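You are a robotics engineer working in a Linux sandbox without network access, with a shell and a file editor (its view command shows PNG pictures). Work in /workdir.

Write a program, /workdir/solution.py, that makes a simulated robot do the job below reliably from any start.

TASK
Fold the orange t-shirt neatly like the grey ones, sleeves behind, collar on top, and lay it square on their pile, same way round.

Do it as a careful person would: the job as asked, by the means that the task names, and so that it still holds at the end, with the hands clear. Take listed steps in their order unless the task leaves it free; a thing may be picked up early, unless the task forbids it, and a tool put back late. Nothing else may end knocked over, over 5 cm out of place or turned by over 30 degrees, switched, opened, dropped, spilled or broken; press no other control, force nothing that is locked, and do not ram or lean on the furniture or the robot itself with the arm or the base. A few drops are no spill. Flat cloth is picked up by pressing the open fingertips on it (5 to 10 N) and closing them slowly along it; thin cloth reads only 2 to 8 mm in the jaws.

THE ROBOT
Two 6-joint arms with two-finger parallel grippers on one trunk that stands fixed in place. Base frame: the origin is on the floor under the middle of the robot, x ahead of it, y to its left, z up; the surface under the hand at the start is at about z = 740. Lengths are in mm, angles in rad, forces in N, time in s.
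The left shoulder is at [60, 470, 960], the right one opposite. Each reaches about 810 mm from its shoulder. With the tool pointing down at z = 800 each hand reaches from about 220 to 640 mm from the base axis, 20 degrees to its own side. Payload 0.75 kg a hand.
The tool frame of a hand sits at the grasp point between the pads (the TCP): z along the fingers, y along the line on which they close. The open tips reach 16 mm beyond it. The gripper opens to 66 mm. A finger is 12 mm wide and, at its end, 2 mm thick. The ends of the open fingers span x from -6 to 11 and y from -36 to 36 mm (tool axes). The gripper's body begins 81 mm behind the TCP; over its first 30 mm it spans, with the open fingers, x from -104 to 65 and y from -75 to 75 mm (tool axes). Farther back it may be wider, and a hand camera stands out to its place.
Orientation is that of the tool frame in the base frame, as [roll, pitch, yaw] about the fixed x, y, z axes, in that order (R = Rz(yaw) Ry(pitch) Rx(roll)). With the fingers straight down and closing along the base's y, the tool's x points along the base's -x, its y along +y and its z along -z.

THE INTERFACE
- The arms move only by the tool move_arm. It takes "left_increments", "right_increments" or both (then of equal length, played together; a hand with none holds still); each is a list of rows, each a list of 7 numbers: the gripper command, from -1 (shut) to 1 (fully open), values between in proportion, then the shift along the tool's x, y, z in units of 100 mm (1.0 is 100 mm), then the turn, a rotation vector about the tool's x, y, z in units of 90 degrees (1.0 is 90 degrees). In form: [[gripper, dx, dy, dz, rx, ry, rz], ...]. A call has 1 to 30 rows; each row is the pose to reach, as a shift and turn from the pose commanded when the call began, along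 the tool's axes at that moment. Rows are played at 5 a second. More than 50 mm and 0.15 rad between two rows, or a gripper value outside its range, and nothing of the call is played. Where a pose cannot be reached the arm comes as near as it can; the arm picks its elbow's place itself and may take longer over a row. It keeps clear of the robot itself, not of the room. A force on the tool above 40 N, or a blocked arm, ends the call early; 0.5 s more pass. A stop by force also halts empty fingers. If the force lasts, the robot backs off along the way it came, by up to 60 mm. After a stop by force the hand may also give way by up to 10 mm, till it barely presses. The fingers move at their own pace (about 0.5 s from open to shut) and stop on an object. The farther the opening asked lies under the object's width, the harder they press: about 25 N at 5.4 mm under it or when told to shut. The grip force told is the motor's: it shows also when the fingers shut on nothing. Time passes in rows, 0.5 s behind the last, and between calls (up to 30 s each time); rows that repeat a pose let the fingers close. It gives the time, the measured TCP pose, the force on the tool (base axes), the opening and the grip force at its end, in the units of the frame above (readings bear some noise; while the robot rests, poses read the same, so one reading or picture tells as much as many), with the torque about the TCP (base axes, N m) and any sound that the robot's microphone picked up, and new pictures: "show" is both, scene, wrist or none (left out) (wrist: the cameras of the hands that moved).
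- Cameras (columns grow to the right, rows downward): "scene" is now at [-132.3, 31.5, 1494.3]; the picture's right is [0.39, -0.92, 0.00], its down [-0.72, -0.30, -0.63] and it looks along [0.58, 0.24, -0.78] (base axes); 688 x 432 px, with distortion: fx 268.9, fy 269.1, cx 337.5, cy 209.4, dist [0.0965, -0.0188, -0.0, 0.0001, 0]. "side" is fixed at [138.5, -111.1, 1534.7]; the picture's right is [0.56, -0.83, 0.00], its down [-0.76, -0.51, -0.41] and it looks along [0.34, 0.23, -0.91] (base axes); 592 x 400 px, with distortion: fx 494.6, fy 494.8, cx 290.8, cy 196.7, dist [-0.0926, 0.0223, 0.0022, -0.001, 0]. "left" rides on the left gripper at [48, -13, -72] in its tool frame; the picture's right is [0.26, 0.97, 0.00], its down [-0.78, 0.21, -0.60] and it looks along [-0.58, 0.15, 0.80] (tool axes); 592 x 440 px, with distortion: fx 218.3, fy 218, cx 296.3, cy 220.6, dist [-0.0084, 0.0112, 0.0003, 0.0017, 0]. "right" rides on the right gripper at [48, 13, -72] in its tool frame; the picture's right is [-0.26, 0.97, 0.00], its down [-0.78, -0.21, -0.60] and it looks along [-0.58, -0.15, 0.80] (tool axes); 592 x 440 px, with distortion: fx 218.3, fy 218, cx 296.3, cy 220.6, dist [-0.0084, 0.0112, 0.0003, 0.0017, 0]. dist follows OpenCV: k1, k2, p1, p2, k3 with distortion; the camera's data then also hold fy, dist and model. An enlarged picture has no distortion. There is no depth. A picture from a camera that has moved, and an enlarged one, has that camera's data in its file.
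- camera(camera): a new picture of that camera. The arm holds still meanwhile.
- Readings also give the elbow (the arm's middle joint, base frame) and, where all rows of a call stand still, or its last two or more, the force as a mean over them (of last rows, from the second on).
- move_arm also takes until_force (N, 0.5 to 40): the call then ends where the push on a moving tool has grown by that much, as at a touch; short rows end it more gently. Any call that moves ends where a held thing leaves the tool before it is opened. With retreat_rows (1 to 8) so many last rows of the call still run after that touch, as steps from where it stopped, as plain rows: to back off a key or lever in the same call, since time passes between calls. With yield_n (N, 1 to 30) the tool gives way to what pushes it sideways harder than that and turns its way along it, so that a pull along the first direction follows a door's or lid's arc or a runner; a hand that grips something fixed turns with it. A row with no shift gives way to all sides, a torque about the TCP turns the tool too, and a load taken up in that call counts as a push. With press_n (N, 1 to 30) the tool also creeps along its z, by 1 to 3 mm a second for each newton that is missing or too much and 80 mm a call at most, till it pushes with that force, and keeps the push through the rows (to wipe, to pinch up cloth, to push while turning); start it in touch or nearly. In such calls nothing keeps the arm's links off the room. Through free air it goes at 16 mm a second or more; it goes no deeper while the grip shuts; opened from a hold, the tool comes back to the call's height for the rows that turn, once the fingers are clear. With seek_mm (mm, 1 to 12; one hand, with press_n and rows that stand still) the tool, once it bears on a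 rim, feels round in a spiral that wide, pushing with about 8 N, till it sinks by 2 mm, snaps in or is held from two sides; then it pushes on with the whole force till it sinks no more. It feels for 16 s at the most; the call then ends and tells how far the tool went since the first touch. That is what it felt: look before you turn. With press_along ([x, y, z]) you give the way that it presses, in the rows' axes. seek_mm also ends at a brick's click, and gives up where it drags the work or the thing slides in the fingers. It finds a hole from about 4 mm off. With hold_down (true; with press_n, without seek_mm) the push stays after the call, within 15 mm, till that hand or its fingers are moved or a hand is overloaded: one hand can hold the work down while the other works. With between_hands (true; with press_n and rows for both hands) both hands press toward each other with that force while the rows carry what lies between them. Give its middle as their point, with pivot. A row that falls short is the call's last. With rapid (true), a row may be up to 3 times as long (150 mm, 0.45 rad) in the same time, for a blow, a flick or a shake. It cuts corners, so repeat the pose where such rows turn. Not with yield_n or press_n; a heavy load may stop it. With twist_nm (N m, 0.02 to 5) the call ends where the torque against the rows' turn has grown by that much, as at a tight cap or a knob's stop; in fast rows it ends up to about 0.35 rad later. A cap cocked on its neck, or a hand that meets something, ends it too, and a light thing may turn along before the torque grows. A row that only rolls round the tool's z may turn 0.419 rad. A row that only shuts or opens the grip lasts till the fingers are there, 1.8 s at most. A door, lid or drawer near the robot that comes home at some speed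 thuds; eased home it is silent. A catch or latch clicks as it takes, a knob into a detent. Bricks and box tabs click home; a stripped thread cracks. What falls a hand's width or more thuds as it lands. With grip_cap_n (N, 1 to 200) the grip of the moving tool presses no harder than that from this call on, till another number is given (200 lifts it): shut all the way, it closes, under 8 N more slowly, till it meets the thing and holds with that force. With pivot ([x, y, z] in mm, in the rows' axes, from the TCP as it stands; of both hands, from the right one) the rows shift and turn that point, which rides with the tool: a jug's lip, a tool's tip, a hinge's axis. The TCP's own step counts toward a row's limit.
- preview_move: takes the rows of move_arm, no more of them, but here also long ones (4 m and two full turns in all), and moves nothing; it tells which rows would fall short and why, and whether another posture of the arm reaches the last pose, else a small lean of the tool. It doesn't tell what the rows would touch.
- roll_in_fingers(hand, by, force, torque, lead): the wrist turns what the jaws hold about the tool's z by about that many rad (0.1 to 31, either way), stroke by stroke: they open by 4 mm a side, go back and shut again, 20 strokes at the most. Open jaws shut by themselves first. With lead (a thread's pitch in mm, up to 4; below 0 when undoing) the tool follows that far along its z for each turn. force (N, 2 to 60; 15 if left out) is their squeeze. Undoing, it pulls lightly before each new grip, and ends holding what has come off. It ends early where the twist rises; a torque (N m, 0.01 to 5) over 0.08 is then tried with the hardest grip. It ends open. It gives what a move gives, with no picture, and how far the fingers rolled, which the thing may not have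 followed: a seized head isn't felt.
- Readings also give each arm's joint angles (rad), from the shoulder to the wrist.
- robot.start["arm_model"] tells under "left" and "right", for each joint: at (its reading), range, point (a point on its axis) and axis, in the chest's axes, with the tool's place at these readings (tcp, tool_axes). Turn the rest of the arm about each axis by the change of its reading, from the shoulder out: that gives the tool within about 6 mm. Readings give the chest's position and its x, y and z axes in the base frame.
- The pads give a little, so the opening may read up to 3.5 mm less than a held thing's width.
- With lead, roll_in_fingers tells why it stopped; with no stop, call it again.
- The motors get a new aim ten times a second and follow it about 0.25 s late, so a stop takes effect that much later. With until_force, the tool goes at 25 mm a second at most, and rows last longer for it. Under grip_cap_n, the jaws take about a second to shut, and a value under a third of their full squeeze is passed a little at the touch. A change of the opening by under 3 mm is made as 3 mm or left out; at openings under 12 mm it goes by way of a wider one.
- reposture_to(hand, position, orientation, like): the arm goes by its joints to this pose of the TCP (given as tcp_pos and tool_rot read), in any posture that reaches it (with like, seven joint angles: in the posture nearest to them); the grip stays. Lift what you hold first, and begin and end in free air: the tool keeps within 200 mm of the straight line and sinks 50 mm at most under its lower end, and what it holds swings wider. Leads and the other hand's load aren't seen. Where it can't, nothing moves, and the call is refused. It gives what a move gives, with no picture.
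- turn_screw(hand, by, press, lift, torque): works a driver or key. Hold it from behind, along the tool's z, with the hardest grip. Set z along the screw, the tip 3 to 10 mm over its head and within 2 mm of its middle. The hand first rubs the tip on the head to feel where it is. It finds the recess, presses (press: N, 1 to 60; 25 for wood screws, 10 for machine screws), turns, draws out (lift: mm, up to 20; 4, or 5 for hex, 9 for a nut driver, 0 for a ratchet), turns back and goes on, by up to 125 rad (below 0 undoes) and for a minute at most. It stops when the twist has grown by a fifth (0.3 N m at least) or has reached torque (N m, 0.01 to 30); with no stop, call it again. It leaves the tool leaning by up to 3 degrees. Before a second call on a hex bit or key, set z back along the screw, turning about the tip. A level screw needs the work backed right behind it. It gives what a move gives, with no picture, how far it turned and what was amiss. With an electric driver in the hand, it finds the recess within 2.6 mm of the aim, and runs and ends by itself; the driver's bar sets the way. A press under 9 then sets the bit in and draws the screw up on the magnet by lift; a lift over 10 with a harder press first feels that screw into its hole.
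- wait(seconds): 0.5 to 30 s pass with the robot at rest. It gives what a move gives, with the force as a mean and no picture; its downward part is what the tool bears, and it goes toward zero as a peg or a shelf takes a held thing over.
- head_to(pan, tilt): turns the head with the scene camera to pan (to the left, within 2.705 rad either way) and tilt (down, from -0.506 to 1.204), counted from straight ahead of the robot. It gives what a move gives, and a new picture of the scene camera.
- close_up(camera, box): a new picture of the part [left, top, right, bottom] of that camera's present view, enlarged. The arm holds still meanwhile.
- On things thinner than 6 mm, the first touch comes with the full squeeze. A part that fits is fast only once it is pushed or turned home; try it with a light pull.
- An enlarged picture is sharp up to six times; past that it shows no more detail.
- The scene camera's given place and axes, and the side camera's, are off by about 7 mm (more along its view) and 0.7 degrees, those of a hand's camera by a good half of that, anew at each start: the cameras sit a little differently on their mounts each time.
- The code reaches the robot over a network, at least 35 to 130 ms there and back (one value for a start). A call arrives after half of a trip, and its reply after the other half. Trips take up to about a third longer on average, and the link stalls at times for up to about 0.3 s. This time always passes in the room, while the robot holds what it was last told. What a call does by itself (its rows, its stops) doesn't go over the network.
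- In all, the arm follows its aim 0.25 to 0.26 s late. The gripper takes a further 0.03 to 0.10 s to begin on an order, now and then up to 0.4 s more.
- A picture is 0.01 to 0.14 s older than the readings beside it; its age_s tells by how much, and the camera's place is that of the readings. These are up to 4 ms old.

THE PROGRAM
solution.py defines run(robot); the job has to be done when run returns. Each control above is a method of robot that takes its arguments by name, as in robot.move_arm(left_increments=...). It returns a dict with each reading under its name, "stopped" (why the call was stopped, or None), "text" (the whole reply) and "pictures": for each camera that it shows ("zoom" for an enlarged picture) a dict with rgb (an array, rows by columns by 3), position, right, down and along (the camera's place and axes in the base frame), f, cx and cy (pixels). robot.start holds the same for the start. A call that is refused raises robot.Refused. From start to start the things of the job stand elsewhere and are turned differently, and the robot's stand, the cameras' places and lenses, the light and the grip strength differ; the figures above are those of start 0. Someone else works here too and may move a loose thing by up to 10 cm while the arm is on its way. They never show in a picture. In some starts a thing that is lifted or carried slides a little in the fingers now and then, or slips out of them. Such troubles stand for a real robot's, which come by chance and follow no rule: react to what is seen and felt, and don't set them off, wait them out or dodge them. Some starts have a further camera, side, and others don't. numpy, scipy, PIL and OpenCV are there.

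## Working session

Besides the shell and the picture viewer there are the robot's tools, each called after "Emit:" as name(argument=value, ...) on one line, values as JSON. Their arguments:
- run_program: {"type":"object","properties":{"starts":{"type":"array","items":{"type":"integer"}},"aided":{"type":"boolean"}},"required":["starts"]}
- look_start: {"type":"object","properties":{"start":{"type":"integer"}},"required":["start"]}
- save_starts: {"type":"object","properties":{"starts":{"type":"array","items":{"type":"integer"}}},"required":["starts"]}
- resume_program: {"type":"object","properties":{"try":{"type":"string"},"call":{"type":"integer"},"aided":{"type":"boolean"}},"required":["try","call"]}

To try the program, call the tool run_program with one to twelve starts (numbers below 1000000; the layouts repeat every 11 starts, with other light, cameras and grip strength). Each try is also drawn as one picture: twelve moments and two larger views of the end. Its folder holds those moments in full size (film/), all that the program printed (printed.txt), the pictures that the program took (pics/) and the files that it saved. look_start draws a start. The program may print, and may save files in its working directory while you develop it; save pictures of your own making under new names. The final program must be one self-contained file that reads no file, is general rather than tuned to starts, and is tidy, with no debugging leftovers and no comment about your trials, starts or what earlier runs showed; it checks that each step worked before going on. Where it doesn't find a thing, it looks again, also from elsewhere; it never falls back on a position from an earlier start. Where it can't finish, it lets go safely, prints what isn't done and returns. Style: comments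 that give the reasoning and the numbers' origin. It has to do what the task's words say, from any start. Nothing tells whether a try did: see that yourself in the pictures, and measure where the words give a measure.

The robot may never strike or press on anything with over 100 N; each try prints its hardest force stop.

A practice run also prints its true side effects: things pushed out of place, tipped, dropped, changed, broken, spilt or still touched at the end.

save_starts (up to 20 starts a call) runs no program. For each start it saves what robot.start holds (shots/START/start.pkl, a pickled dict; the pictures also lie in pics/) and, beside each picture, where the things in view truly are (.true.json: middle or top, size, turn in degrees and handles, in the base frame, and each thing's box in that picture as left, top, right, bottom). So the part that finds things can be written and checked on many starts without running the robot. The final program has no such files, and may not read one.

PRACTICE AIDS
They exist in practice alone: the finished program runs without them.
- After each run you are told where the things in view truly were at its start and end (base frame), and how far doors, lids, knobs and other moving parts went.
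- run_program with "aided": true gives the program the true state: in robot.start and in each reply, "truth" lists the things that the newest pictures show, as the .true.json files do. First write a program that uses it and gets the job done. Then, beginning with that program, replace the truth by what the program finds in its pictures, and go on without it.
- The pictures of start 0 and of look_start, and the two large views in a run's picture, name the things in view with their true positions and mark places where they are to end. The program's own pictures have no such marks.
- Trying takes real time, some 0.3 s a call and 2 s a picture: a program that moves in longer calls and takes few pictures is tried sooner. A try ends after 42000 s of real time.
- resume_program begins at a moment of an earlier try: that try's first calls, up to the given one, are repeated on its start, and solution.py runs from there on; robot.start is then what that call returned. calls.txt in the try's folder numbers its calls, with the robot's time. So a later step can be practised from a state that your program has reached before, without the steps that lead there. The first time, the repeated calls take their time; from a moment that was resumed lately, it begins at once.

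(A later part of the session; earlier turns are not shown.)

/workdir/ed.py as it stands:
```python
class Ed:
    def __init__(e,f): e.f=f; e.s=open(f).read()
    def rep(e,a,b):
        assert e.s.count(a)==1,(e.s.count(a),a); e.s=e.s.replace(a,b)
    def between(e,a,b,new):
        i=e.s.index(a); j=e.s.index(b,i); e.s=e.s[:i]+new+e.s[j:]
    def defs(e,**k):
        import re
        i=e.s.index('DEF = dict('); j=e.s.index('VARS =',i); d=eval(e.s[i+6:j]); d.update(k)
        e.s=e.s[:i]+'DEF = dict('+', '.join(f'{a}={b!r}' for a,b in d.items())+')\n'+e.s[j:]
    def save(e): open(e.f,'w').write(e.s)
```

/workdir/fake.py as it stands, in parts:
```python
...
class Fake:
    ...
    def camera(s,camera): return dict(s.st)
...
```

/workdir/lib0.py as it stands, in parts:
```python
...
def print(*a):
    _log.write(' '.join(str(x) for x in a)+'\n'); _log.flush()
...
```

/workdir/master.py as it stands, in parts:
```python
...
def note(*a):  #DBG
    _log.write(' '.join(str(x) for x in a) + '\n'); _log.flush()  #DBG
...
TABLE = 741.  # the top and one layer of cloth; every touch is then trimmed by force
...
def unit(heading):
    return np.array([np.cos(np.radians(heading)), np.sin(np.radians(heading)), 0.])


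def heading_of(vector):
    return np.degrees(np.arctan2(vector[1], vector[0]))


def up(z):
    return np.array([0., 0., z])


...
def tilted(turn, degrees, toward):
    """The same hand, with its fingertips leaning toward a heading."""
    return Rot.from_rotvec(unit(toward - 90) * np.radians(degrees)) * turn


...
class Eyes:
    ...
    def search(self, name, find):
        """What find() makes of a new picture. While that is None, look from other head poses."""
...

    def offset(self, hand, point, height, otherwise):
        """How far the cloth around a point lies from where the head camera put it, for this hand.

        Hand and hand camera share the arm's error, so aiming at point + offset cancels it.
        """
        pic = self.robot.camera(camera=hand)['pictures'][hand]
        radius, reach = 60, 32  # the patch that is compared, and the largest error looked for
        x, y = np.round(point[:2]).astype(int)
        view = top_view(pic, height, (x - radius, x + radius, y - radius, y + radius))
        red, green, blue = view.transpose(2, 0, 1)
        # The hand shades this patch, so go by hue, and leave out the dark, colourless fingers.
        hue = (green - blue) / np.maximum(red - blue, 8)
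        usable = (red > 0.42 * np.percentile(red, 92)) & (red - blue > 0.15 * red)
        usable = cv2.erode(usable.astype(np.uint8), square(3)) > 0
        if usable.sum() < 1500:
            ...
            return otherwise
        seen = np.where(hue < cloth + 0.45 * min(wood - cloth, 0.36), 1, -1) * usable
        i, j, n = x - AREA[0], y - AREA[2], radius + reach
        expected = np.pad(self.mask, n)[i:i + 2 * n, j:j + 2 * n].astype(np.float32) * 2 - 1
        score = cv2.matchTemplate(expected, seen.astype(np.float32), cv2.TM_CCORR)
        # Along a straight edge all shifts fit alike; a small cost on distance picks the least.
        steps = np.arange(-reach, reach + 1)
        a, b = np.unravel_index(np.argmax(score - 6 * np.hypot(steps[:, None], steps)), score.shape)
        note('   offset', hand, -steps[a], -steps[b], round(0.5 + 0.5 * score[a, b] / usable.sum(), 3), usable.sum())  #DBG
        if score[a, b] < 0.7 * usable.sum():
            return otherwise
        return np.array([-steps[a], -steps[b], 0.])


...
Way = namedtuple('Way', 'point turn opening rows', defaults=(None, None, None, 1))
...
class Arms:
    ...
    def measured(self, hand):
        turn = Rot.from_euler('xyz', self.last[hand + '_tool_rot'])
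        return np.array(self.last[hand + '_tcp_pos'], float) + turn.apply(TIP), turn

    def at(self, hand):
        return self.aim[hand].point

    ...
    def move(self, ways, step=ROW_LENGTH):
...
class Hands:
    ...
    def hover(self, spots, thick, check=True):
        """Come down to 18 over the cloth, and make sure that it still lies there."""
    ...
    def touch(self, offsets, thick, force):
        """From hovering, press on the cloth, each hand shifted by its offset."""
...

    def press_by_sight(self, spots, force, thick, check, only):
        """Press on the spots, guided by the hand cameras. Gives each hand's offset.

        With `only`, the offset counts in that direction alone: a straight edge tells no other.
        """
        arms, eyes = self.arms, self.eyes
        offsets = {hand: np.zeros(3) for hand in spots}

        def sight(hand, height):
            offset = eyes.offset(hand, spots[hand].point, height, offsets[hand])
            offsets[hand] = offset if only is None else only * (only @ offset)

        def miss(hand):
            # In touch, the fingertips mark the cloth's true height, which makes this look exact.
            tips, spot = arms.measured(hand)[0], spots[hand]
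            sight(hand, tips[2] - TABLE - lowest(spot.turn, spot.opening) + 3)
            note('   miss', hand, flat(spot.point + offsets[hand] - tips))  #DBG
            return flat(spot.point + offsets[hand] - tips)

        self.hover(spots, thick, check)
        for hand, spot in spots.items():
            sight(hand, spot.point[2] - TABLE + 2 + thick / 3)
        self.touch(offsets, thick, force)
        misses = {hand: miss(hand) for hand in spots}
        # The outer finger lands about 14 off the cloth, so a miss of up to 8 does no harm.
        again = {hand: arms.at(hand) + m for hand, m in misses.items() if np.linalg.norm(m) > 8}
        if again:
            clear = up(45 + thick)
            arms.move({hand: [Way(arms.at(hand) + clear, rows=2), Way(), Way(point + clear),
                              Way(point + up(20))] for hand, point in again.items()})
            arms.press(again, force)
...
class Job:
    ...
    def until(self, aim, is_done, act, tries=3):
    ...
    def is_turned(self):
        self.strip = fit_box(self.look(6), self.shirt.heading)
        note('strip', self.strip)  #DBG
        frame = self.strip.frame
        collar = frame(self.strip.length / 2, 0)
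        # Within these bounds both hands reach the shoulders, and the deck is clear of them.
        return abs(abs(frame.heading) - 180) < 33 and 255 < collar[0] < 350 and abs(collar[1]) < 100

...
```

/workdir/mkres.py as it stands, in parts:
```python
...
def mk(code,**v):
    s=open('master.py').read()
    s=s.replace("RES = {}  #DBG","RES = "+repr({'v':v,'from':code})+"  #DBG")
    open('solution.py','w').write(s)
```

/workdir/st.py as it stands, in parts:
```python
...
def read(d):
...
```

View /workdir/tmp.png

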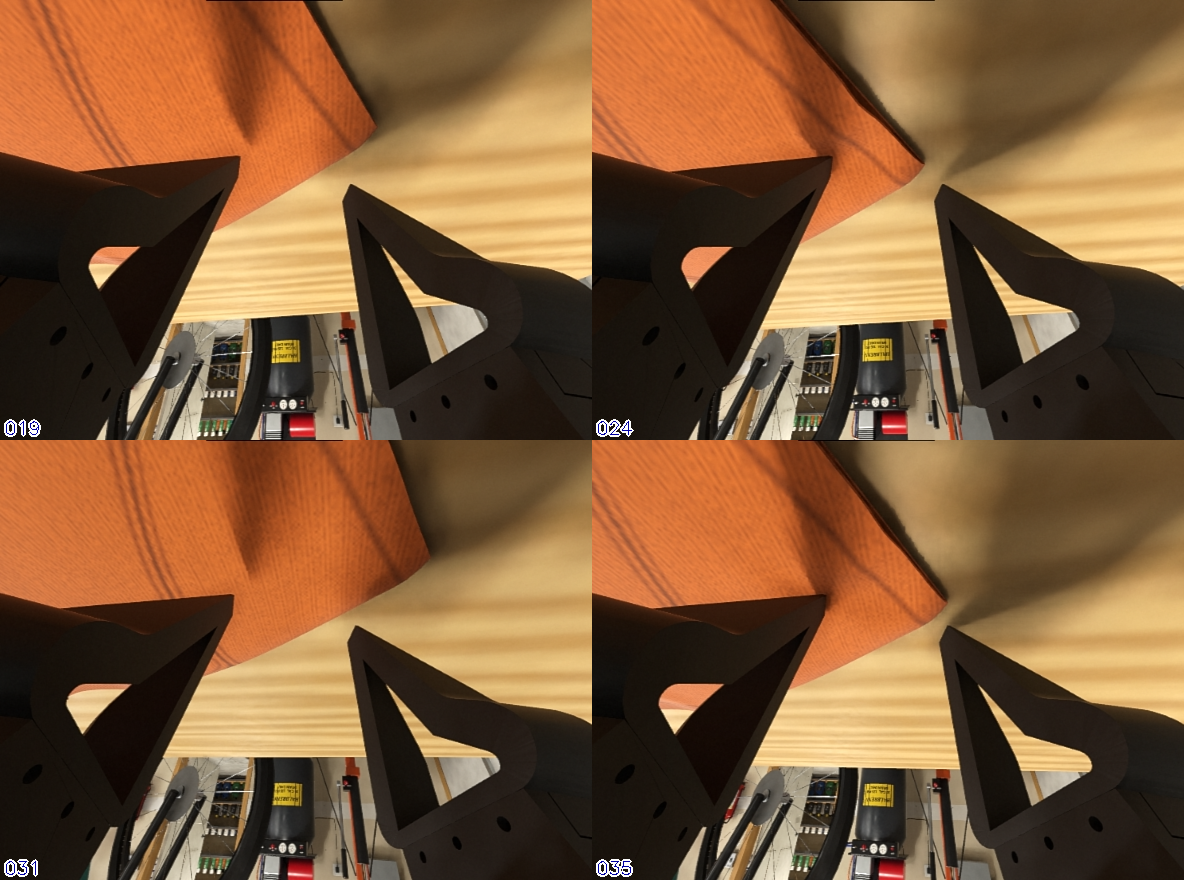

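```bash
cd /workdir && cat > pin.py <<'E'
import sys,re,glob,numpy as np
rows=[]
for run in sys.argv[1].split(','):
  for d in sorted(glob.glob(f'runs/{run}_start*')):
    try: L=open(d+'/log.txt').read().split('\n')
    except: continue
    s=int(d.split('start')[1]); touch={}; off={}; n=0
    for l in L:
        if l.startswith('strip'): break
        m=re.match(r'(press|trim|pinch)\s+t=([\d.]+) (\w) p=\[(.*?)\] e=\[(.*?)\] tilt=(\d+) F=\[(.*?)\] w=([\d.]+) ff=([\d.]+)',l)
        if l.startswith('   offset'): a=l.split(); off[a[1][0]]=(int(a[2]),int(a[3]))
        if not m: continue
        p,e,F=(np.array(m[k].split(),float) for k in (4,5,7))
        if m[1]!='pinch': touch[m[3]]=(p,e,F,int(m[6]))
        elif m[3] in touch:
            t=touch.pop(m[3])
            if p[0]>500: rows.append((s%11,m[3],run,s,float(m[2]),t[0].round().tolist(),t[1][2],t[2][2],t[3],off.get(m[3]),round(p[2]-t[0][2],1),float(m[8]),float(m[9])))
for r in sorted(rows):
    if r[1]==sys.argv[2]: print(*r)
E
python3 pin.py 045,046,049,050,051 l
```

```text
0 l 045 231 60.9 [637.0, 176.0, 744.0] 8.5 6.9 17 (4, -3) 7.6 3.1 8.5
0 l 046 242 54.4 [633.0, 176.0, 744.0] 7.0 8.4 16 (4, -12) 5.7 2.8 3.8
0 l 050 253 50.9 [638.0, 183.0, 745.0] 5.9 7.4 16 (10, -2) 6.6 2.3 20.9
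0 l 051 264 51.7 [628.0, 181.0, 744.0] 7.2 8.3 16 (5, -5) 7.0 2.7 20.6
1 l 045 221 60.1 [630.0, 177.0, 743.0] 8.1 6.4 19 (-4, 4) 6.5 3.2 7.0
1 l 045 232 55.8 [639.0, 180.0, 743.0] 10.6 6.6 19 (6, 4) 3.8 2.2 33.0
1 l 046 243 61.9 [634.0, 179.0, 743.0] 9.0 7.2 18 (0, 0) 7.3 2.1 33.5
1 l 050 254 51.8 [627.0, 185.0, 744.0] 5.2 6.5 18 (-6, 1) 7.1 2.2 22.5
1 l 051 265 53.1 [654.0, 176.0, 744.0] 6.6 6.6 21 (6, 2) 7.3 2.3 31.3
2 l 045 222 29.9 [619.0, 223.0, 741.0] 4.4 6.8 10 (-6, -13) 10.4 1.8 32.9
2 l 046 233 35.0 [620.0, 214.0, 742.0] 8.5 6.0 14 (-6, 9) 7.0 3.6 6.4
2 l 051 266 29.3 [614.0, 210.0, 742.0] 8.9 7.1 15 (-9, 8) 8.2 3.6 5.0
3 l 045 223 50.1 [648.0, 176.0, 744.0] 8.0 6.0 20 (5, -2) 4.4 3.4 10.9
3 l 046 234 58.4 [638.0, 178.0, 744.0] 5.2 6.1 19 (3, 0) 6.9 3.7 7.8
3 l 050 256 52.7 [634.0, 181.0, 744.0] 8.0 6.6 19 (0, -1) 3.6 3.5 2.8
3 l 051 267 62.5 [640.0, 174.0, 744.0] 7.0 6.6 20 (0, -2) 5.9 3.7 4.1
4 l 045 224 50.6 [627.0, 182.0, 744.0] 9.3 8.9 19 (-14, 1) 7.3 3.6 2.5
4 l 046 235 58.0 [638.0, 180.0, 744.0] 7.5 6.8 19 (0, 3) 7.6 2.5 31.0
4 l 051 268 54.3 [631.0, 180.0, 744.0] 7.5 6.2 18 (-4, 3) 7.1 2.6 22.2
5 l 045 225 52.1 [634.0, 179.0, 743.0] 8.8 7.5 18 (-2, -5) 5.4 3.4 5.2
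5 l 046 236 56.7 [644.0, 179.0, 744.0] 8.1 6.3 22 (-9, 2) 5.7 2.0 33.1
5 l 051 269 58.8 [633.0, 171.0, 743.0] 6.1 6.1 22 (-15, -7) 7.7 2.5 5.5
6 l 045 226 61.5 [643.0, 178.0, 746.0] 9.7 7.3 19 (9, -6) 5.6 3.6 11.7
6 l 046 237 55.6 [650.0, 172.0, 746.0] 9.4 8.8 21 (7, -2) 4.3 2.6 6.9
6 l 046 248 59.2 [632.0, 180.0, 746.0] 10.6 8.0 17 (-2, -2) 6.6 2.7 3.9
6 l 050 259 54.0 [634.0, 182.0, 744.0] 7.5 5.9 15 (9, -7) 7.3 3.6 9.2
6 l 051 270 58.2 [649.0, 174.0, 746.0] 9.3 7.6 21 (3, -6) 6.3 3.1 8.3
7 l 045 227 33.3 [651.0, 215.0, 748.0] 11.7 10.3 15 (15, -14) 7.2 0.5 0.1
7 l 045 227 45.0 [645.0, 224.0, 748.0] 12.5 9.3 13 (14, -3) 5.6 1.8 33.2
7 l 046 238 33.7 [624.0, 216.0, 748.0] 11.2 8.4 14 (-13, -10) 4.2 2.4 5.0
7 l 049 260 36.7 [654.0, 200.0, 748.0] 11.5 9.8 18 (21, -10) 6.0 0.9 0.0
7 l 049 260 48.5 [656.0, 216.0, 749.0] 13.3 9.8 16 (30, 4) -0.6 0.0 21.4
7 l 049 260 60.1 [660.0, 225.0, 749.0] 12.8 8.6 16 (32, 16) 2.1 1.5 19.7
7 l 050 227 33.5 [648.0, 218.0, 748.0] 10.4 8.4 16 (13, -8) 7.3 2.5 3.9
7 l 050 249 32.7 [621.0, 210.0, 747.0] 9.8 8.1 14 (-11, -5) 2.7 3.9 6.2
7 l 050 260 33.7 [653.0, 203.0, 748.0] 11.5 9.9 17 (23, -6) 1.7 1.6 26.5
7 l 051 260 34.6 [655.0, 201.0, 749.0] 14.3 9.2 18 (23, -9) 0.3 0.0 20.8
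7 l 051 260 46.2 [653.0, 231.0, 748.0] 10.4 8.9 15 (29, 20) 4.9 2.9 27.2
7 l 051 271 32.3 [648.0, 202.0, 748.0] 11.1 9.5 16 (16, -6) 5.8 1.0 0.0
7 l 051 271 44.0 [647.0, 214.0, 747.0] 9.7 8.9 14 (22, 7) 5.9 2.8 33.0
8 l 045 228 31.3 [642.0, 208.0, 744.0] 7.3 7.3 16 (7, 6) 8.7 3.5 7.0
8 l 046 239 33.2 [622.0, 210.0, 744.0] 8.3 6.8 13 (-14, -15) 11.1 2.9 22.1
8 l 050 228 28.9 [641.0, 208.0, 744.0] 6.2 5.8 16 (9, 6) 6.9 3.2 4.8
8 l 050 250 30.3 [623.0, 207.0, 744.0] 6.7 8.6 16 (-5, 7) 7.5 3.9 8.2
8 l 051 261 30.3 [653.0, 202.0, 745.0] 8.7 8.2 17 (20, 3) 3.1 3.3 5.9
9 l 045 229 63.4 [640.0, 185.0, 746.0] 8.1 6.7 19 (4, 5) 7.8 3.0 9.6
9 l 046 240 55.1 [636.0, 184.0, 745.0] 10.1 8.2 19 (2, 8) 5.7 3.5 5.7
9 l 050 251 51.4 [630.0, 183.0, 745.0] 7.0 5.7 19 (2, 6) 9.2 2.9 3.8
9 l 051 262 51.3 [638.0, 183.0, 745.0] 9.2 7.9 19 (-1, 5) 4.0 3.2 5.1
10 l 045 230 34.0 [616.0, 228.0, 744.0] 9.5 9.1 9 (-7, -10) 5.3 4.1 7.0
10 l 046 241 32.5 [645.0, 223.0, 745.0] 9.2 7.8 13 (8, -3) 5.9 3.9 8.4
10 l 050 241 32.6 [647.0, 222.0, 744.0] 6.0 6.0 14 (11, -3) 7.7 3.5 6.3
10 l 050 252 31.1 [629.0, 222.0, 744.0] 5.4 6.1 14 (-3, 7) 7.9 2.9 33.4
10 l 051 263 31.8 [645.0, 223.0, 745.0] 9.3 8.5 13 (10, -9) 3.1 3.1 9.1
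```

```bash
cd /workdir && python3 pin.py 045,046,049,050,051 r | awk '{print $1,$8,$9,$10,$11,$(NF-1)}' | tr -d ']' | awk '{a[$1]=a[$1]" "$2"/"$NF} END{for(k in a)print k,a[k]}' | sort -n; cat > disp.py <<'E'
import sys,re,glob,numpy as np
rows=[]
for run in sys.argv[1].split(','):
  for d in sorted(glob.glob(f'runs/{run}_start*')):
    try: L=open(d+'/log.txt').read().split('\n')
    except: continue
    s=int(d.split('start')[1]); touch={}; off={}; first=None; end={}; seen=False; o=None; fit=None; W={}
    for l in L:
        if l.startswith('TRUTH orange'): o=eval(l[l.index('{'):])
        if l.startswith('shirt') and l.split()[-1] in('1','-1'): first=int(l.split()[-1])
        if l.startswith('   offset'): a=l.split(); off[a[1][0]]=np.array((int(a[2]),int(a[3])))
        m=re.match(r'(press|trim|pinch|fold_side)\s+t=([\d.]+) (\w) p=\[(.*?)\] e=\[(.*?)\] tilt=(\d+) F=\[(.*?)\] w=([\d.]+) ff=([\d.]+)',l)
        if m:
            p,e,F=(np.array(m[k].split(),float) for k in (4,5,7))
            if m[1] in('press','trim'): touch[m[3]]=p[2]-8.5*np.sin(np.radians(int(m[6])))-741
            if m[1]=='fold_side': end[m[3]]=(p,e,F); seen=True; W[m[3]]=m[8]
        if seen and l.startswith('shirt') and 'out' in l:
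            fit=list(map(float,re.search(r'F\((-?\d+),(-?\d+),(-?[\d.]+)\)',l).groups())); out=float(l.split()[-1]); break
    if fit is None: continue
    c,h=('l','r') if first==1 else ('r','l')
    drift=(off['l']+off['r'])/2
    gy=first*48-drift[1]; 
    neck=np.array(o['neck'][:2]); cuff=np.array(o['own_corners'])[2 if first==1 else 3]
    a=np.radians(fit[2]); Rm=np.array([[np.cos(a),np.sin(a)],[-np.sin(a),np.cos(a)]])
    rows.append((s%11,run,s,first,'dz cuff %.1f hem %.1f'%(touch[c],touch[h]),'hem moved %.0f'%(first*(fit[1]-gy)),'shoulder moved %.0f'%(first*(fit[1]+342*np.sin(a)-gy)-342*np.sin(np.radians(6))),'cuff v %.0f'%(first*(Rm@(cuff[:2]-neck))[1]),'w',W[c],'endz %.0f Fz %.1f'%(end[c][0][2],end[c][2][2])))
for r in sorted(rows): print(*r)
E
python3 disp.py 045,046,049,050,051
```

```text
0  742.0/3.6 744.0/3.6 744.0/2.1 743.0/3.1
1  747.0/3.7 748.0/2.5 748.0/3.0 748.0/3.8 748.0/2.7
2  745.0/3.7 745.0/3.2 745.0/2.7
3  742.0/3.2 742.0/3.4 743.0/3.1 742.0/3.7
4  744.0/3.8 744.0/2.9 744.0/3.6
5  746.0/3.1 746.0/2.7 747.0/2.0
6  744.0/3.2 744.0/3.6 744.0/3.0 745.0/2.4 744.0/3.7
7  744.0/3.2 744.0/3.1 743.0/2.8 743.0/3.4 743.0/2.4 744.0/3.5 744.0/3.5
8  749.0/0.0 749.0/0.0 749.0/0.0 748.0/2.8 748.0/1.7 748.0/1.8 748.0/3.1 748.0/2.2
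9  744.0/3.5 744.0/2.0 743.0/3.6 744.0/1.9
10  742.0/3.7 742.0/3.9 742.0/2.3 742.0/2.2 742.0/3.8
0 045 231 -1 dz cuff -0.6 hem 0.8 hem moved 0 shoulder moved -20 cuff v -49 w 3.6 endz 760 Fz 2.5
0 046 242 -1 dz cuff -0.0 hem 0.5 hem moved 10 shoulder moved -3 cuff v -55 w 3.6 endz 759 Fz 2.9
0 050 253 -1 dz cuff 0.8 hem 0.8 hem moved -6 shoulder moved -25 cuff v -34 w 2.1 endz 760 Fz 2.7
0 051 264 -1 dz cuff -0.2 hem 0.5 hem moved 2 shoulder moved -13 cuff v -24 w 3.1 endz 758 Fz 2.2
1 045 221 -1 dz cuff 3.1 hem -0.1 hem moved -12 shoulder moved -23 cuff v -48 w 3.6 endz 760 Fz 3.8
1 045 232 -1 dz cuff 3.5 hem 0.3 hem moved 12 shoulder moved 1 cuff v -17 w 2.5 endz 759 Fz 3.0
1 046 243 -1 dz cuff 3.3 hem 0.2 hem moved 1 shoulder moved -10 cuff v -44 w 2.7 endz 759 Fz 2.3
1 050 254 -1 dz cuff 2.8 hem 0.0 hem moved -6 shoulder moved -21 cuff v -40 w 3.8 endz 759 Fz 2.4
1 051 265 -1 dz cuff 3.4 hem 0.1 hem moved -13 shoulder moved -16 cuff v -25 w 2.7 endz 760 Fz 2.4
2 045 222 1 dz cuff -1.1 hem 0.5 hem moved -12 shoulder moved -31 cuff v -35 w 1.8 endz 758 Fz 2.4
2 046 233 1 dz cuff -1.4 hem 0.4 hem moved 8 shoulder moved -3 cuff v -58 w 3.6 endz 758 Fz 3.3
2 051 266 1 dz cuff -1.6 hem 0.0 hem moved 8 shoulder moved -13 cuff v -20 w 3.6 endz 758 Fz 2.6
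3 045 223 -1 dz cuff -0.4 hem -1.4 hem moved -12 shoulder moved -20 cuff v -35 w 3.2 endz 760 Fz 2.5
3 046 234 -1 dz cuff -0.6 hem -1.2 hem moved -5 shoulder moved -18 cuff v -32 w 3.2 endz 757 Fz 2.1
3 050 256 -1 dz cuff 0.4 hem -1.2 hem moved -12 shoulder moved -29 cuff v -48 w 3.1 endz 759 Fz 3.7
3 051 267 -1 dz cuff -0.2 hem -1.6 hem moved -11 shoulder moved -23 cuff v -57 w 3.7 endz 759 Fz 1.8
4 045 224 -1 dz cuff 0.6 hem 3.4 hem moved 17 shoulder moved 6 cuff v -49 w 3.8 endz 758 Fz 2.2
4 046 235 -1 dz cuff 0.6 hem 3.6 hem moved 12 shoulder moved -4 cuff v -33 w 2.9 endz 757 Fz 3.1
4 051 268 -1 dz cuff 0.9 hem 3.3 hem moved 16 shoulder moved 1 cuff v -38 w 3.4 endz 758 Fz 3.4
5 045 225 -1 dz cuff 3.6 hem -1.0 hem moved -10 shoulder moved -26 cuff v -40 w 3.1 endz 760 Fz 3.6
5 046 236 -1 dz cuff 3.7 hem -1.1 hem moved -12 shoulder moved -20 cuff v -52 w 2.7 endz 759 Fz 3.4
5 051 269 -1 dz cuff 4.1 hem -1.1 hem moved 1 shoulder moved -1 cuff v -9 w 2.0 endz 760 Fz 3.6
6 045 226 -1 dz cuff 0.1 hem 0.2 hem moved 10 shoulder moved -4 cuff v -47 w 3.2 endz 756 Fz 1.7
6 046 237 -1 dz cuff -0.0 hem 0.3 hem moved -11 shoulder moved -15 cuff v -61 w 3.6 endz 759 Fz 2.8
6 046 248 -1 dz cuff 0.3 hem 0.5 hem moved -24 shoulder moved -33 cuff v -49 w 3.0 endz 760 Fz 3.0
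6 050 259 -1 dz cuff 1.3 hem 0.5 hem moved -12 shoulder moved -30 cuff v -18 w 2.4 endz 758 Fz 2.2
6 051 270 -1 dz cuff 0.0 hem 0.4 hem moved -4 shoulder moved -11 cuff v -44 w 3.4 endz 760 Fz 2.8
7 045 227 1 dz cuff 4.7 hem -2.6 hem moved -22 shoulder moved -16 cuff v -16 w 1.8 endz 758 Fz 3.4
7 046 238 1 dz cuff 4.9 hem -2.8 hem moved -23 shoulder moved -34 cuff v -17 w 2.4 endz 759 Fz 3.1
7 050 227 1 dz cuff 4.7 hem -2.6 hem moved -27 shoulder moved -26 cuff v -26 w 2.5 endz 758 Fz 3.0
7 050 249 1 dz cuff 4.0 hem -2.4 hem moved -14 shoulder moved -22 cuff v -58 w 3.9 endz 760 Fz 3.6
7 050 260 1 dz cuff 4.7 hem -2.5 hem moved -18 shoulder moved -29 cuff v -3 w 1.6 endz 756 Fz 3.5
7 051 260 1 dz cuff 4.3 hem -2.8 hem moved -20 shoulder moved -3 cuff v -26 w 2.9 endz 758 Fz 3.7
7 051 271 1 dz cuff 4.3 hem -2.3 hem moved -10 shoulder moved -17 cuff v -26 w 2.8 endz 759 Fz 1.9
8 045 228 1 dz cuff 0.9 hem 2.6 hem moved -13 shoulder moved -3 cuff v -47 w 3.5 endz 758 Fz 3.1
8 046 239 1 dz cuff 1.0 hem 2.2 hem moved -38 shoulder moved -33 cuff v -52 w 2.6 endz 758 Fz 3.2
8 050 228 1 dz cuff 0.3 hem 2.5 hem moved -12 shoulder moved -8 cuff v -39 w 3.2 endz 758 Fz 3.5
8 050 250 1 dz cuff 0.3 hem 2.5 hem moved -8 shoulder moved -9 cuff v -51 w 3.9 endz 757 Fz 2.8
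8 051 261 1 dz cuff 1.1 hem 2.5 hem moved -20 shoulder moved -23 cuff v -43 w 3.3 endz 758 Fz 2.9
9 045 229 -1 dz cuff 0.3 hem -0.3 hem moved -12 shoulder moved -22 cuff v -46 w 3.5 endz 758 Fz 2.5
9 046 240 -1 dz cuff -0.1 hem 0.6 hem moved 18 shoulder moved 4 cuff v -19 w 2.0 endz 759 Fz 1.1
9 050 251 -1 dz cuff -0.7 hem -0.3 hem moved -16 shoulder moved -28 cuff v -47 w 3.6 endz 758 Fz 2.3
9 051 262 -1 dz cuff 0.5 hem -0.0 hem moved -12 shoulder moved -24 cuff v -28 w 1.9 endz 760 Fz 2.5
10 045 230 1 dz cuff 2.2 hem -7.7 hem moved -19 shoulder moved -30 cuff v -56 w 4.1 endz 757 Fz 2.7
10 046 241 1 dz cuff 2.4 hem -7.7 hem moved -14 shoulder moved -14 cuff v -58 w 3.9 endz 758 Fz 2.7
10 050 241 1 dz cuff 1.1 hem -7.9 hem moved -16 shoulder moved -16 cuff v -60 w 3.5 endz 757 Fz 2.9
10 050 252 1 dz cuff 1.0 hem -7.5 hem moved -9 shoulder moved -20 cuff v -59 w 2.9 endz 757 Fz 2.9
10 051 263 1 dz cuff 2.0 hem -8.0 hem moved -20 shoulder moved -35 cuff v -47 w 3.1 endz 758 Fz 2.4
```

```bash
cd /workdir && cat > roll.py <<'E'
import sys,re,glob,numpy as np,collections
D=collections.defaultdict(list)
for run in sys.argv[1].split(','):
  for d in sorted(glob.glob(f'runs/{run}_start*')):
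    try: L=open(d+'/log.txt').read().split('\n')
    except: continue
    s=int(d.split('start')[1]); offs={'l':[],'r':[]}; zs={'l':[],'r':[]}; z={}; done=set()
    for l in L:
        if l.startswith('strip'): break
        if l.startswith('   offset'): a=l.split(); offs[a[1][0]].append((int(a[2]),int(a[3]),z[a[1][0]]))
        m=re.match(r'(\w+)\s+t=([\d.]+) (\w) p=\[(.*?)\] e=\[(.*?)\] tilt=(\d+) F=\[(.*?)\] w=([\d.]+) ff=([\d.]+)',l)
        if not m: continue
        p=np.array(m[4].split(),float); h=m[3]; z[h]=p[2]
        if m[1]=='pinch' and len(offs[h])>=2:
            a,b=np.array(offs[h][:2]); offs[h]=[]
            cuff=p[0]>500; side=(1 if h=='l' else -1)*(1 if cuff else -1)
            if (h,cuff) in done: continue
            done.add((h,cuff))
            o=np.radians(side*(71 if cuff else 140)); out=np.array([np.cos(o),np.sin(o)])
            D[(cuff,h,s%11)].append((np.degrees((a-b)[:2]@out/(a[2]-b[2])),float(m[8])))
for c in (True,False):
  R=[]
  for k in sorted(D):
    if k[0]!=c: continue
    v=np.array(D[k]); R.append((v[:,0].mean(),v[:,1].mean(),k[1],k[2],v[:,0].std(),v[:,1].tolist()))
  for r in sorted(R): print('cuff' if c else 'hem','roll %5.1f w %.1f %s%d sd %.1f'%r[:5],r[5])
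  print(np.corrcoef([r[0] for r in R],[r[1] for r in R])[0,1])
E
python3 roll.py 045,046,049,051
```

```text
cuff roll  -1.2 w 3.2 l9 sd 1.9 [3.0, 3.5, 3.2]
cuff roll  -0.6 w 3.4 r4 sd 3.0 [3.8, 2.9, 3.6]
cuff roll  -0.3 w 3.3 r7 sd 1.0 [3.2, 3.1, 3.5, 3.5]
cuff roll  -0.1 w 2.5 r9 sd 2.4 [3.5, 2.0, 1.9]
cuff roll   1.3 w 3.0 r1 sd 3.8 [3.7, 2.5, 3.0, 2.7]
cuff roll   1.3 w 3.4 r3 sd 1.0 [3.2, 3.4, 3.7]
cuff roll   1.6 w 2.5 l1 sd 1.4 [3.2, 2.2, 2.1, 2.3]
cuff roll   2.5 w 3.2 l8 sd 1.4 [3.5, 2.9, 3.3]
cuff roll   2.7 w 3.7 l10 sd 2.0 [4.1, 3.9, 3.1]
cuff roll   2.9 w 2.6 r5 sd 5.2 [3.1, 2.7, 2.0]
cuff roll   3.1 w 3.8 r10 sd 1.7 [3.7, 3.9, 3.8]
cuff roll   3.3 w 3.6 l3 sd 1.4 [3.4, 3.7, 3.7]
cuff roll   3.4 w 3.0 l6 sd 1.4 [3.6, 2.6, 2.7, 3.1]
cuff roll   3.5 w 3.2 r2 sd 0.6 [3.7, 3.2, 2.7]
cuff roll   4.1 w 3.4 r6 sd 1.1 [3.2, 3.6, 3.0, 3.7]
cuff roll   4.1 w 2.6 l5 sd 3.4 [3.4, 2.0, 2.5]
cuff roll   4.1 w 1.0 l7 sd 2.8 [0.5, 2.4, 0.9, 0.0, 1.0]
cuff roll   4.2 w 3.0 l2 sd 2.7 [1.8, 3.6, 3.6]
cuff roll   4.3 w 2.9 l4 sd 1.0 [3.6, 2.5, 2.6]
cuff roll   4.3 w 2.9 l0 sd 1.8 [3.1, 2.8, 2.7]
cuff roll   5.4 w 1.3 r8 sd 3.0 [0.0, 1.7, 2.2]
cuff roll   5.8 w 3.4 r0 sd 3.2 [3.6, 3.6, 3.1]
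-0.26296875283231297
hem roll  -3.4 w 3.3 r3 sd 4.5 [3.6, 3.7, 2.7]
hem roll  -2.1 w 3.2 r6 sd 3.4 [3.2, 3.2, 3.0, 3.4]
hem roll  -1.8 w 2.2 l0 sd 1.1 [2.5, 2.0, 2.0]
hem roll  -1.6 w 2.6 r0 sd 1.8 [2.8, 2.2, 2.7]
hem roll  -0.5 w 2.6 l2 sd 1.0 [2.2, 2.6, 2.9]
hem roll  -0.3 w 2.0 l5 sd 1.6 [2.5, 2.0, 1.5]
hem roll   0.3 w 3.4 r2 sd 3.6 [3.4, 3.8, 3.1]
hem roll   1.6 w 2.9 l1 sd 7.0 [3.2, 2.8, 3.6, 2.0]
hem roll   1.9 w 2.6 l9 sd 2.9 [2.5, 2.4, 2.9]
hem roll   3.2 w 2.5 r10 sd 5.3 [3.3, 2.3, 2.0]
hem roll   3.3 w 3.3 r1 sd 1.7 [3.7, 4.0, 2.1, 3.5]
hem roll   3.5 w 3.5 r9 sd 2.0 [3.5, 3.5, 3.5]
hem roll   3.5 w 2.6 l3 sd 0.3 [2.8, 2.7, 2.4]
hem roll   3.9 w 2.7 l6 sd 3.4 [2.2, 2.8, 3.2, 2.7]
hem roll   4.1 w 2.8 l4 sd 3.3 [2.4, 2.9, 3.1]
hem roll   5.6 w 1.8 r5 sd 2.7 [2.3, 2.0, 1.2]
hem roll   5.9 w 3.4 r4 sd 1.8 [3.8, 2.7, 3.6]
hem roll   7.0 w 2.7 r7 sd 3.7 [2.8, 3.1, 2.3, 3.4, 2.1]
hem roll   7.3 w 2.2 l10 sd 2.1 [2.2, 2.0, 2.5]
hem roll   7.5 w 2.6 l8 sd 2.6 [3.5, 1.7, 2.6]
hem roll   9.6 w 1.8 l7 sd 6.7 [2.0, 1.8, 1.6, 1.8]
hem roll   9.9 w 1.9 r8 sd 3.0 [2.2, 2.3, 1.3]
-0.37313694942567116
```

```bash
cd /workdir && cp solution.py solution_052.py && cp master.py master_052.py && tail -22 master.py && python3 - <<'E'
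from ed import Ed
e=Ed('master.py')
e.rep('''    def offset(self, hand, point, height, otherwise):
        """How far the cloth around a point lies from where the head camera put it, for this hand.

        Hand and hand camera share the arm's error, so aiming at point + offset cancels it.
        """
        pic = self.robot.camera(camera=hand)['pictures'][hand]
''','''    def hand_picture(self, hand):
        return self.robot.camera(camera=hand)['pictures'][hand]

    def offset(self, pic, point, height, otherwise):
        """How far a hand's picture shows the cloth around a point from where the head put it.

        Hand and hand camera share the arm's error, so aiming at point + offset cancels it.
        """
''')
e.rep("note('   offset', hand, ","note('   offset', 'left' if pic['position'][1] > point[1] else 'right', ")
e.rep('''            offset = eyes.offset(hand, spots[hand].point, height, offsets[hand])
''','''            offset = eyes.offset(eyes.hand_picture(hand), spots[hand].point, height, offsets[hand])
            note('   sight', hand, offset)  #DBG
''')
e.rep('''        self.hover(spots, thick, check)
        for hand, spot in spots.items():
            sight(hand, spot.point[2] - TABLE + 2 + thick / 3)
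''','''        # A flat edge is only 2 high, so there it matters that the hand is truly level.
        high = {} if thick else self.look_down_on(spots)
        self.hover(spots, thick, check)
        for hand, spot in spots.items():
            sight(hand, spot.point[2] - TABLE + 2 + thick / 3)
        if high:
            arms.move({hand: [self.level(hand, spots[hand], offsets[hand], *high[hand])]
                       for hand in spots})
''')
e.rep('''    def press_by_sight(self''','''    def look_down_on(self, spots):
        """From 120 over the spots, each hand's picture and the height that it was taken at."""
        arms = self.arms
        arms.move({hand: [Way(spot.point + up(120), spot.turn, spot.opening), Way()]
                   for hand, spot in spots.items()})
        return {hand: (self.eyes.hand_picture(hand), arms.measured(hand)[0][2]) for hand in spots}

    def level(self, hand, spot, offset, high_pic, high):
        """The waypoint that takes out the error in a hovering hand's roll, 2 to 6 degrees.

        The hand's camera shares this error, so the cloth seems to shift as the hand comes down.
        """
        pic = dict(high_pic, position=np.array(high_pic['position']) - offset)
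        shift = self.eyes.offset(pic, spot.point, 2, np.zeros(3))
        closing = heading_of(spot.turn.apply([0, 1, 0]))
        roll = np.degrees(shift @ unit(closing) / (high - self.arms.measured(hand)[0][2]))
        note('   roll', hand, round(roll, 1), shift, round(closing), self.arms.measured(hand)[1].apply([0, 1, 0])[2].round(3) * 57.3)  #DBG
        return Way(turn=tilted(spot.turn, np.clip(roll, -7, 7), closing), rows=2)

    def press_by_sight(self''')
e.save()
E
grep -n "def do" -A14 master.py
```

```text
            raise GiveUp(f'the folded shirt is on the pile, but not neatly: {measure}')
        print(f'Done. The folded shirt lies on the pile: {measure}.')


VARS = {}  #DBG
RES = {}  #DBG
def run(robot):
    _v = VARS.get(robot.start['pictures'].get('scene', {}).get('f'), RES.get('v', {})); globals().update(_v); note(_v)  #DBG
    job = Job(robot)
    if RES:  #DBG
        eyes = job.eyes; job.arms.aim = dict(PARKED); exec(RES['from']); return  #DBG
    try:
        job.do()
    except (GiveUp, Interrupted, robot.Refused) as reason:
        print(f'Not done: {reason}.')
        note('GIVEUP', reason)  #DBG
        try:
            job.arms.let_go()
            job.arms.park()
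        except (Interrupted, robot.Refused) as trouble:
            print(f'The hands could not be taken clear: {trouble}.')
    job.debug('end', ['side'])  #DBG
748:    def do(self):
749-        self.find_shirt()
750-        self.until('slide the shirt within reach', self.lies_ready, self.slide)
751-        for side in (self.first, -self.first):
752-            self.until('fold a side in',
753-                       lambda: self.side_is_folded(side), lambda: self.fold_side(side))
754-        self.until('turn the strip round', self.is_turned, self.turn_strip)
755-        self.until('fold the collar end over', self.is_halved, self.fold_over)
756-        self.until('lay the shirt on the pile', self.is_on_pile, self.put_on_pile)
757-        self.smooth()
758-        self.inspect()
759-
760-    def until(self, aim, is_done, act, tries=3):
761-        for attempt in range(tries + 1):
762-            if is_done():
```

```bash
cd /workdir && python3 - <<'E'
from ed import Ed
e=Ed('master.py')
e.rep("""        self.until('turn the strip round', self.is_turned, self.turn_strip)
""","""        if STOP: return self.is_turned()  #DBG
        self.until('turn the strip round', self.is_turned, self.turn_strip)
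""")
e.rep("RES = {}  #DBG\n","RES = {}  #DBG\nSTOP = True  #DBG\n")
e.save()
E
cat fake7.py | head -70
```

```text
"""dry run of the motion code: ideal arms, a drawn outline instead of pictures"""
import sys,os,importlib,numpy as np
os.chdir('/workdir/tmp'); sys.path.insert(0,'/workdir')
from fake import Fake
from util import truth,loadpic,pics
M=importlib.import_module(sys.argv[1])
zoom=loadpic(pics('008_start10','zoom')[0])
Fake.close_up=lambda s,**k: dict(s.st,pictures={'zoom':zoom},truth=[])
def rect(F,L,W):
    c=[(-L/2,-W/2),(L/2,-W/2),(L/2,W/2),(-L/2,W/2)]
    return np.array([F(*(np.array(a)+(np.array(b)-a)*t))[:2] for a,b in zip(c,c[1:]+c[:1]) for t in np.arange(0,1,.005)])
def pat(F,lim=999): return np.array([F(u,min(v,lim))[:2] for u,v in M.PATTERN])
S={}
def find(s,pic,h):
    s.raw=s.pic=zoom; s.outline=S['o']; return s.outline
M.Eyes.free_edges=lambda s:s.outline; M.Eyes.find=find; M.Eyes.learn_colours=lambda s:None; M.Eyes.offset=lambda s,*a:np.zeros(3); M.Eyes.has_moved=M.Eyes.change=lambda *a:0; M.Eyes.astray=lambda *a:0
def after(name,f,before=None):
    g=getattr(M.Job,name)
    def h(s,*a):
        g(s,*a); S['o']=f(s,*a)
    setattr(M.Job,name,h)
after('slide',lambda s:pat(s.shirt))
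after('fold_side',lambda s,side:np.array([s.shirt(u,side*min(side*v,92))[:2] for u,v in M.PATTERN]) if side==s.first else rect(M.Frame(s.shirt(225,0),s.shirt.heading),448,180))
after('turn_strip',lambda s:rect(M.Frame(s.shirt.origin,s.shirt.heading+4),448,180))
after('fold_over',lambda s:rect(M.Frame((440,-10),3),226,184))
after('shift',lambda s:rect(M.Frame(s.pile(290,4),5),226,184))
after('draw_onto',lambda s,*a:rect(M.Frame(s.pile(3,4),s.pile.heading+2),226,194))
mv=Fake.move_arm
def move(s,**k):
    r=mv(s,**k); print('M',*np.round(np.r_[r['left_tcp_pos'],r['right_tcp_pos']]).astype(int),*np.round(np.r_[r['left_tool_rot'][1:],r['right_tool_rot'][1:]],2),round(r['t'],1)) if len(sys.argv)>3 else 0; return r
Fake.move_arm=move
for i in map(int,sys.argv[2].split(',')):
    T=truth(i); pile=M.Frame(T[1]['centre'],T[1]['yaw']+90); M.fit_pile=lambda p:pile
    S['o']=pat(M.Frame(np.mean(T[0]['own_corners'][:2],0),3))
    out=[]; M.note=lambda *a:out.append(' '.join(map(str,a)))
    r=Fake(i); M.run(r); print(i,round(r.st['t']),[o[:90] for o in out if any(k in o for k in('CUT','grasp','GIVEUP','INTERR'))])
```

```bash
cd /workdir && sed -i 's/M.Eyes.astray=lambda \*a:0/M.Eyes.astray=lambda *a:0; M.Eyes.hand_picture=lambda s,h:zoom/' fake7.py && cp master.py soltest.py && timeout 500 python3 fake7.py soltest 194,198 2>&1 | tail -5 && cp master.py solution.py
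```

```text
194 62 []
198 61 []
```

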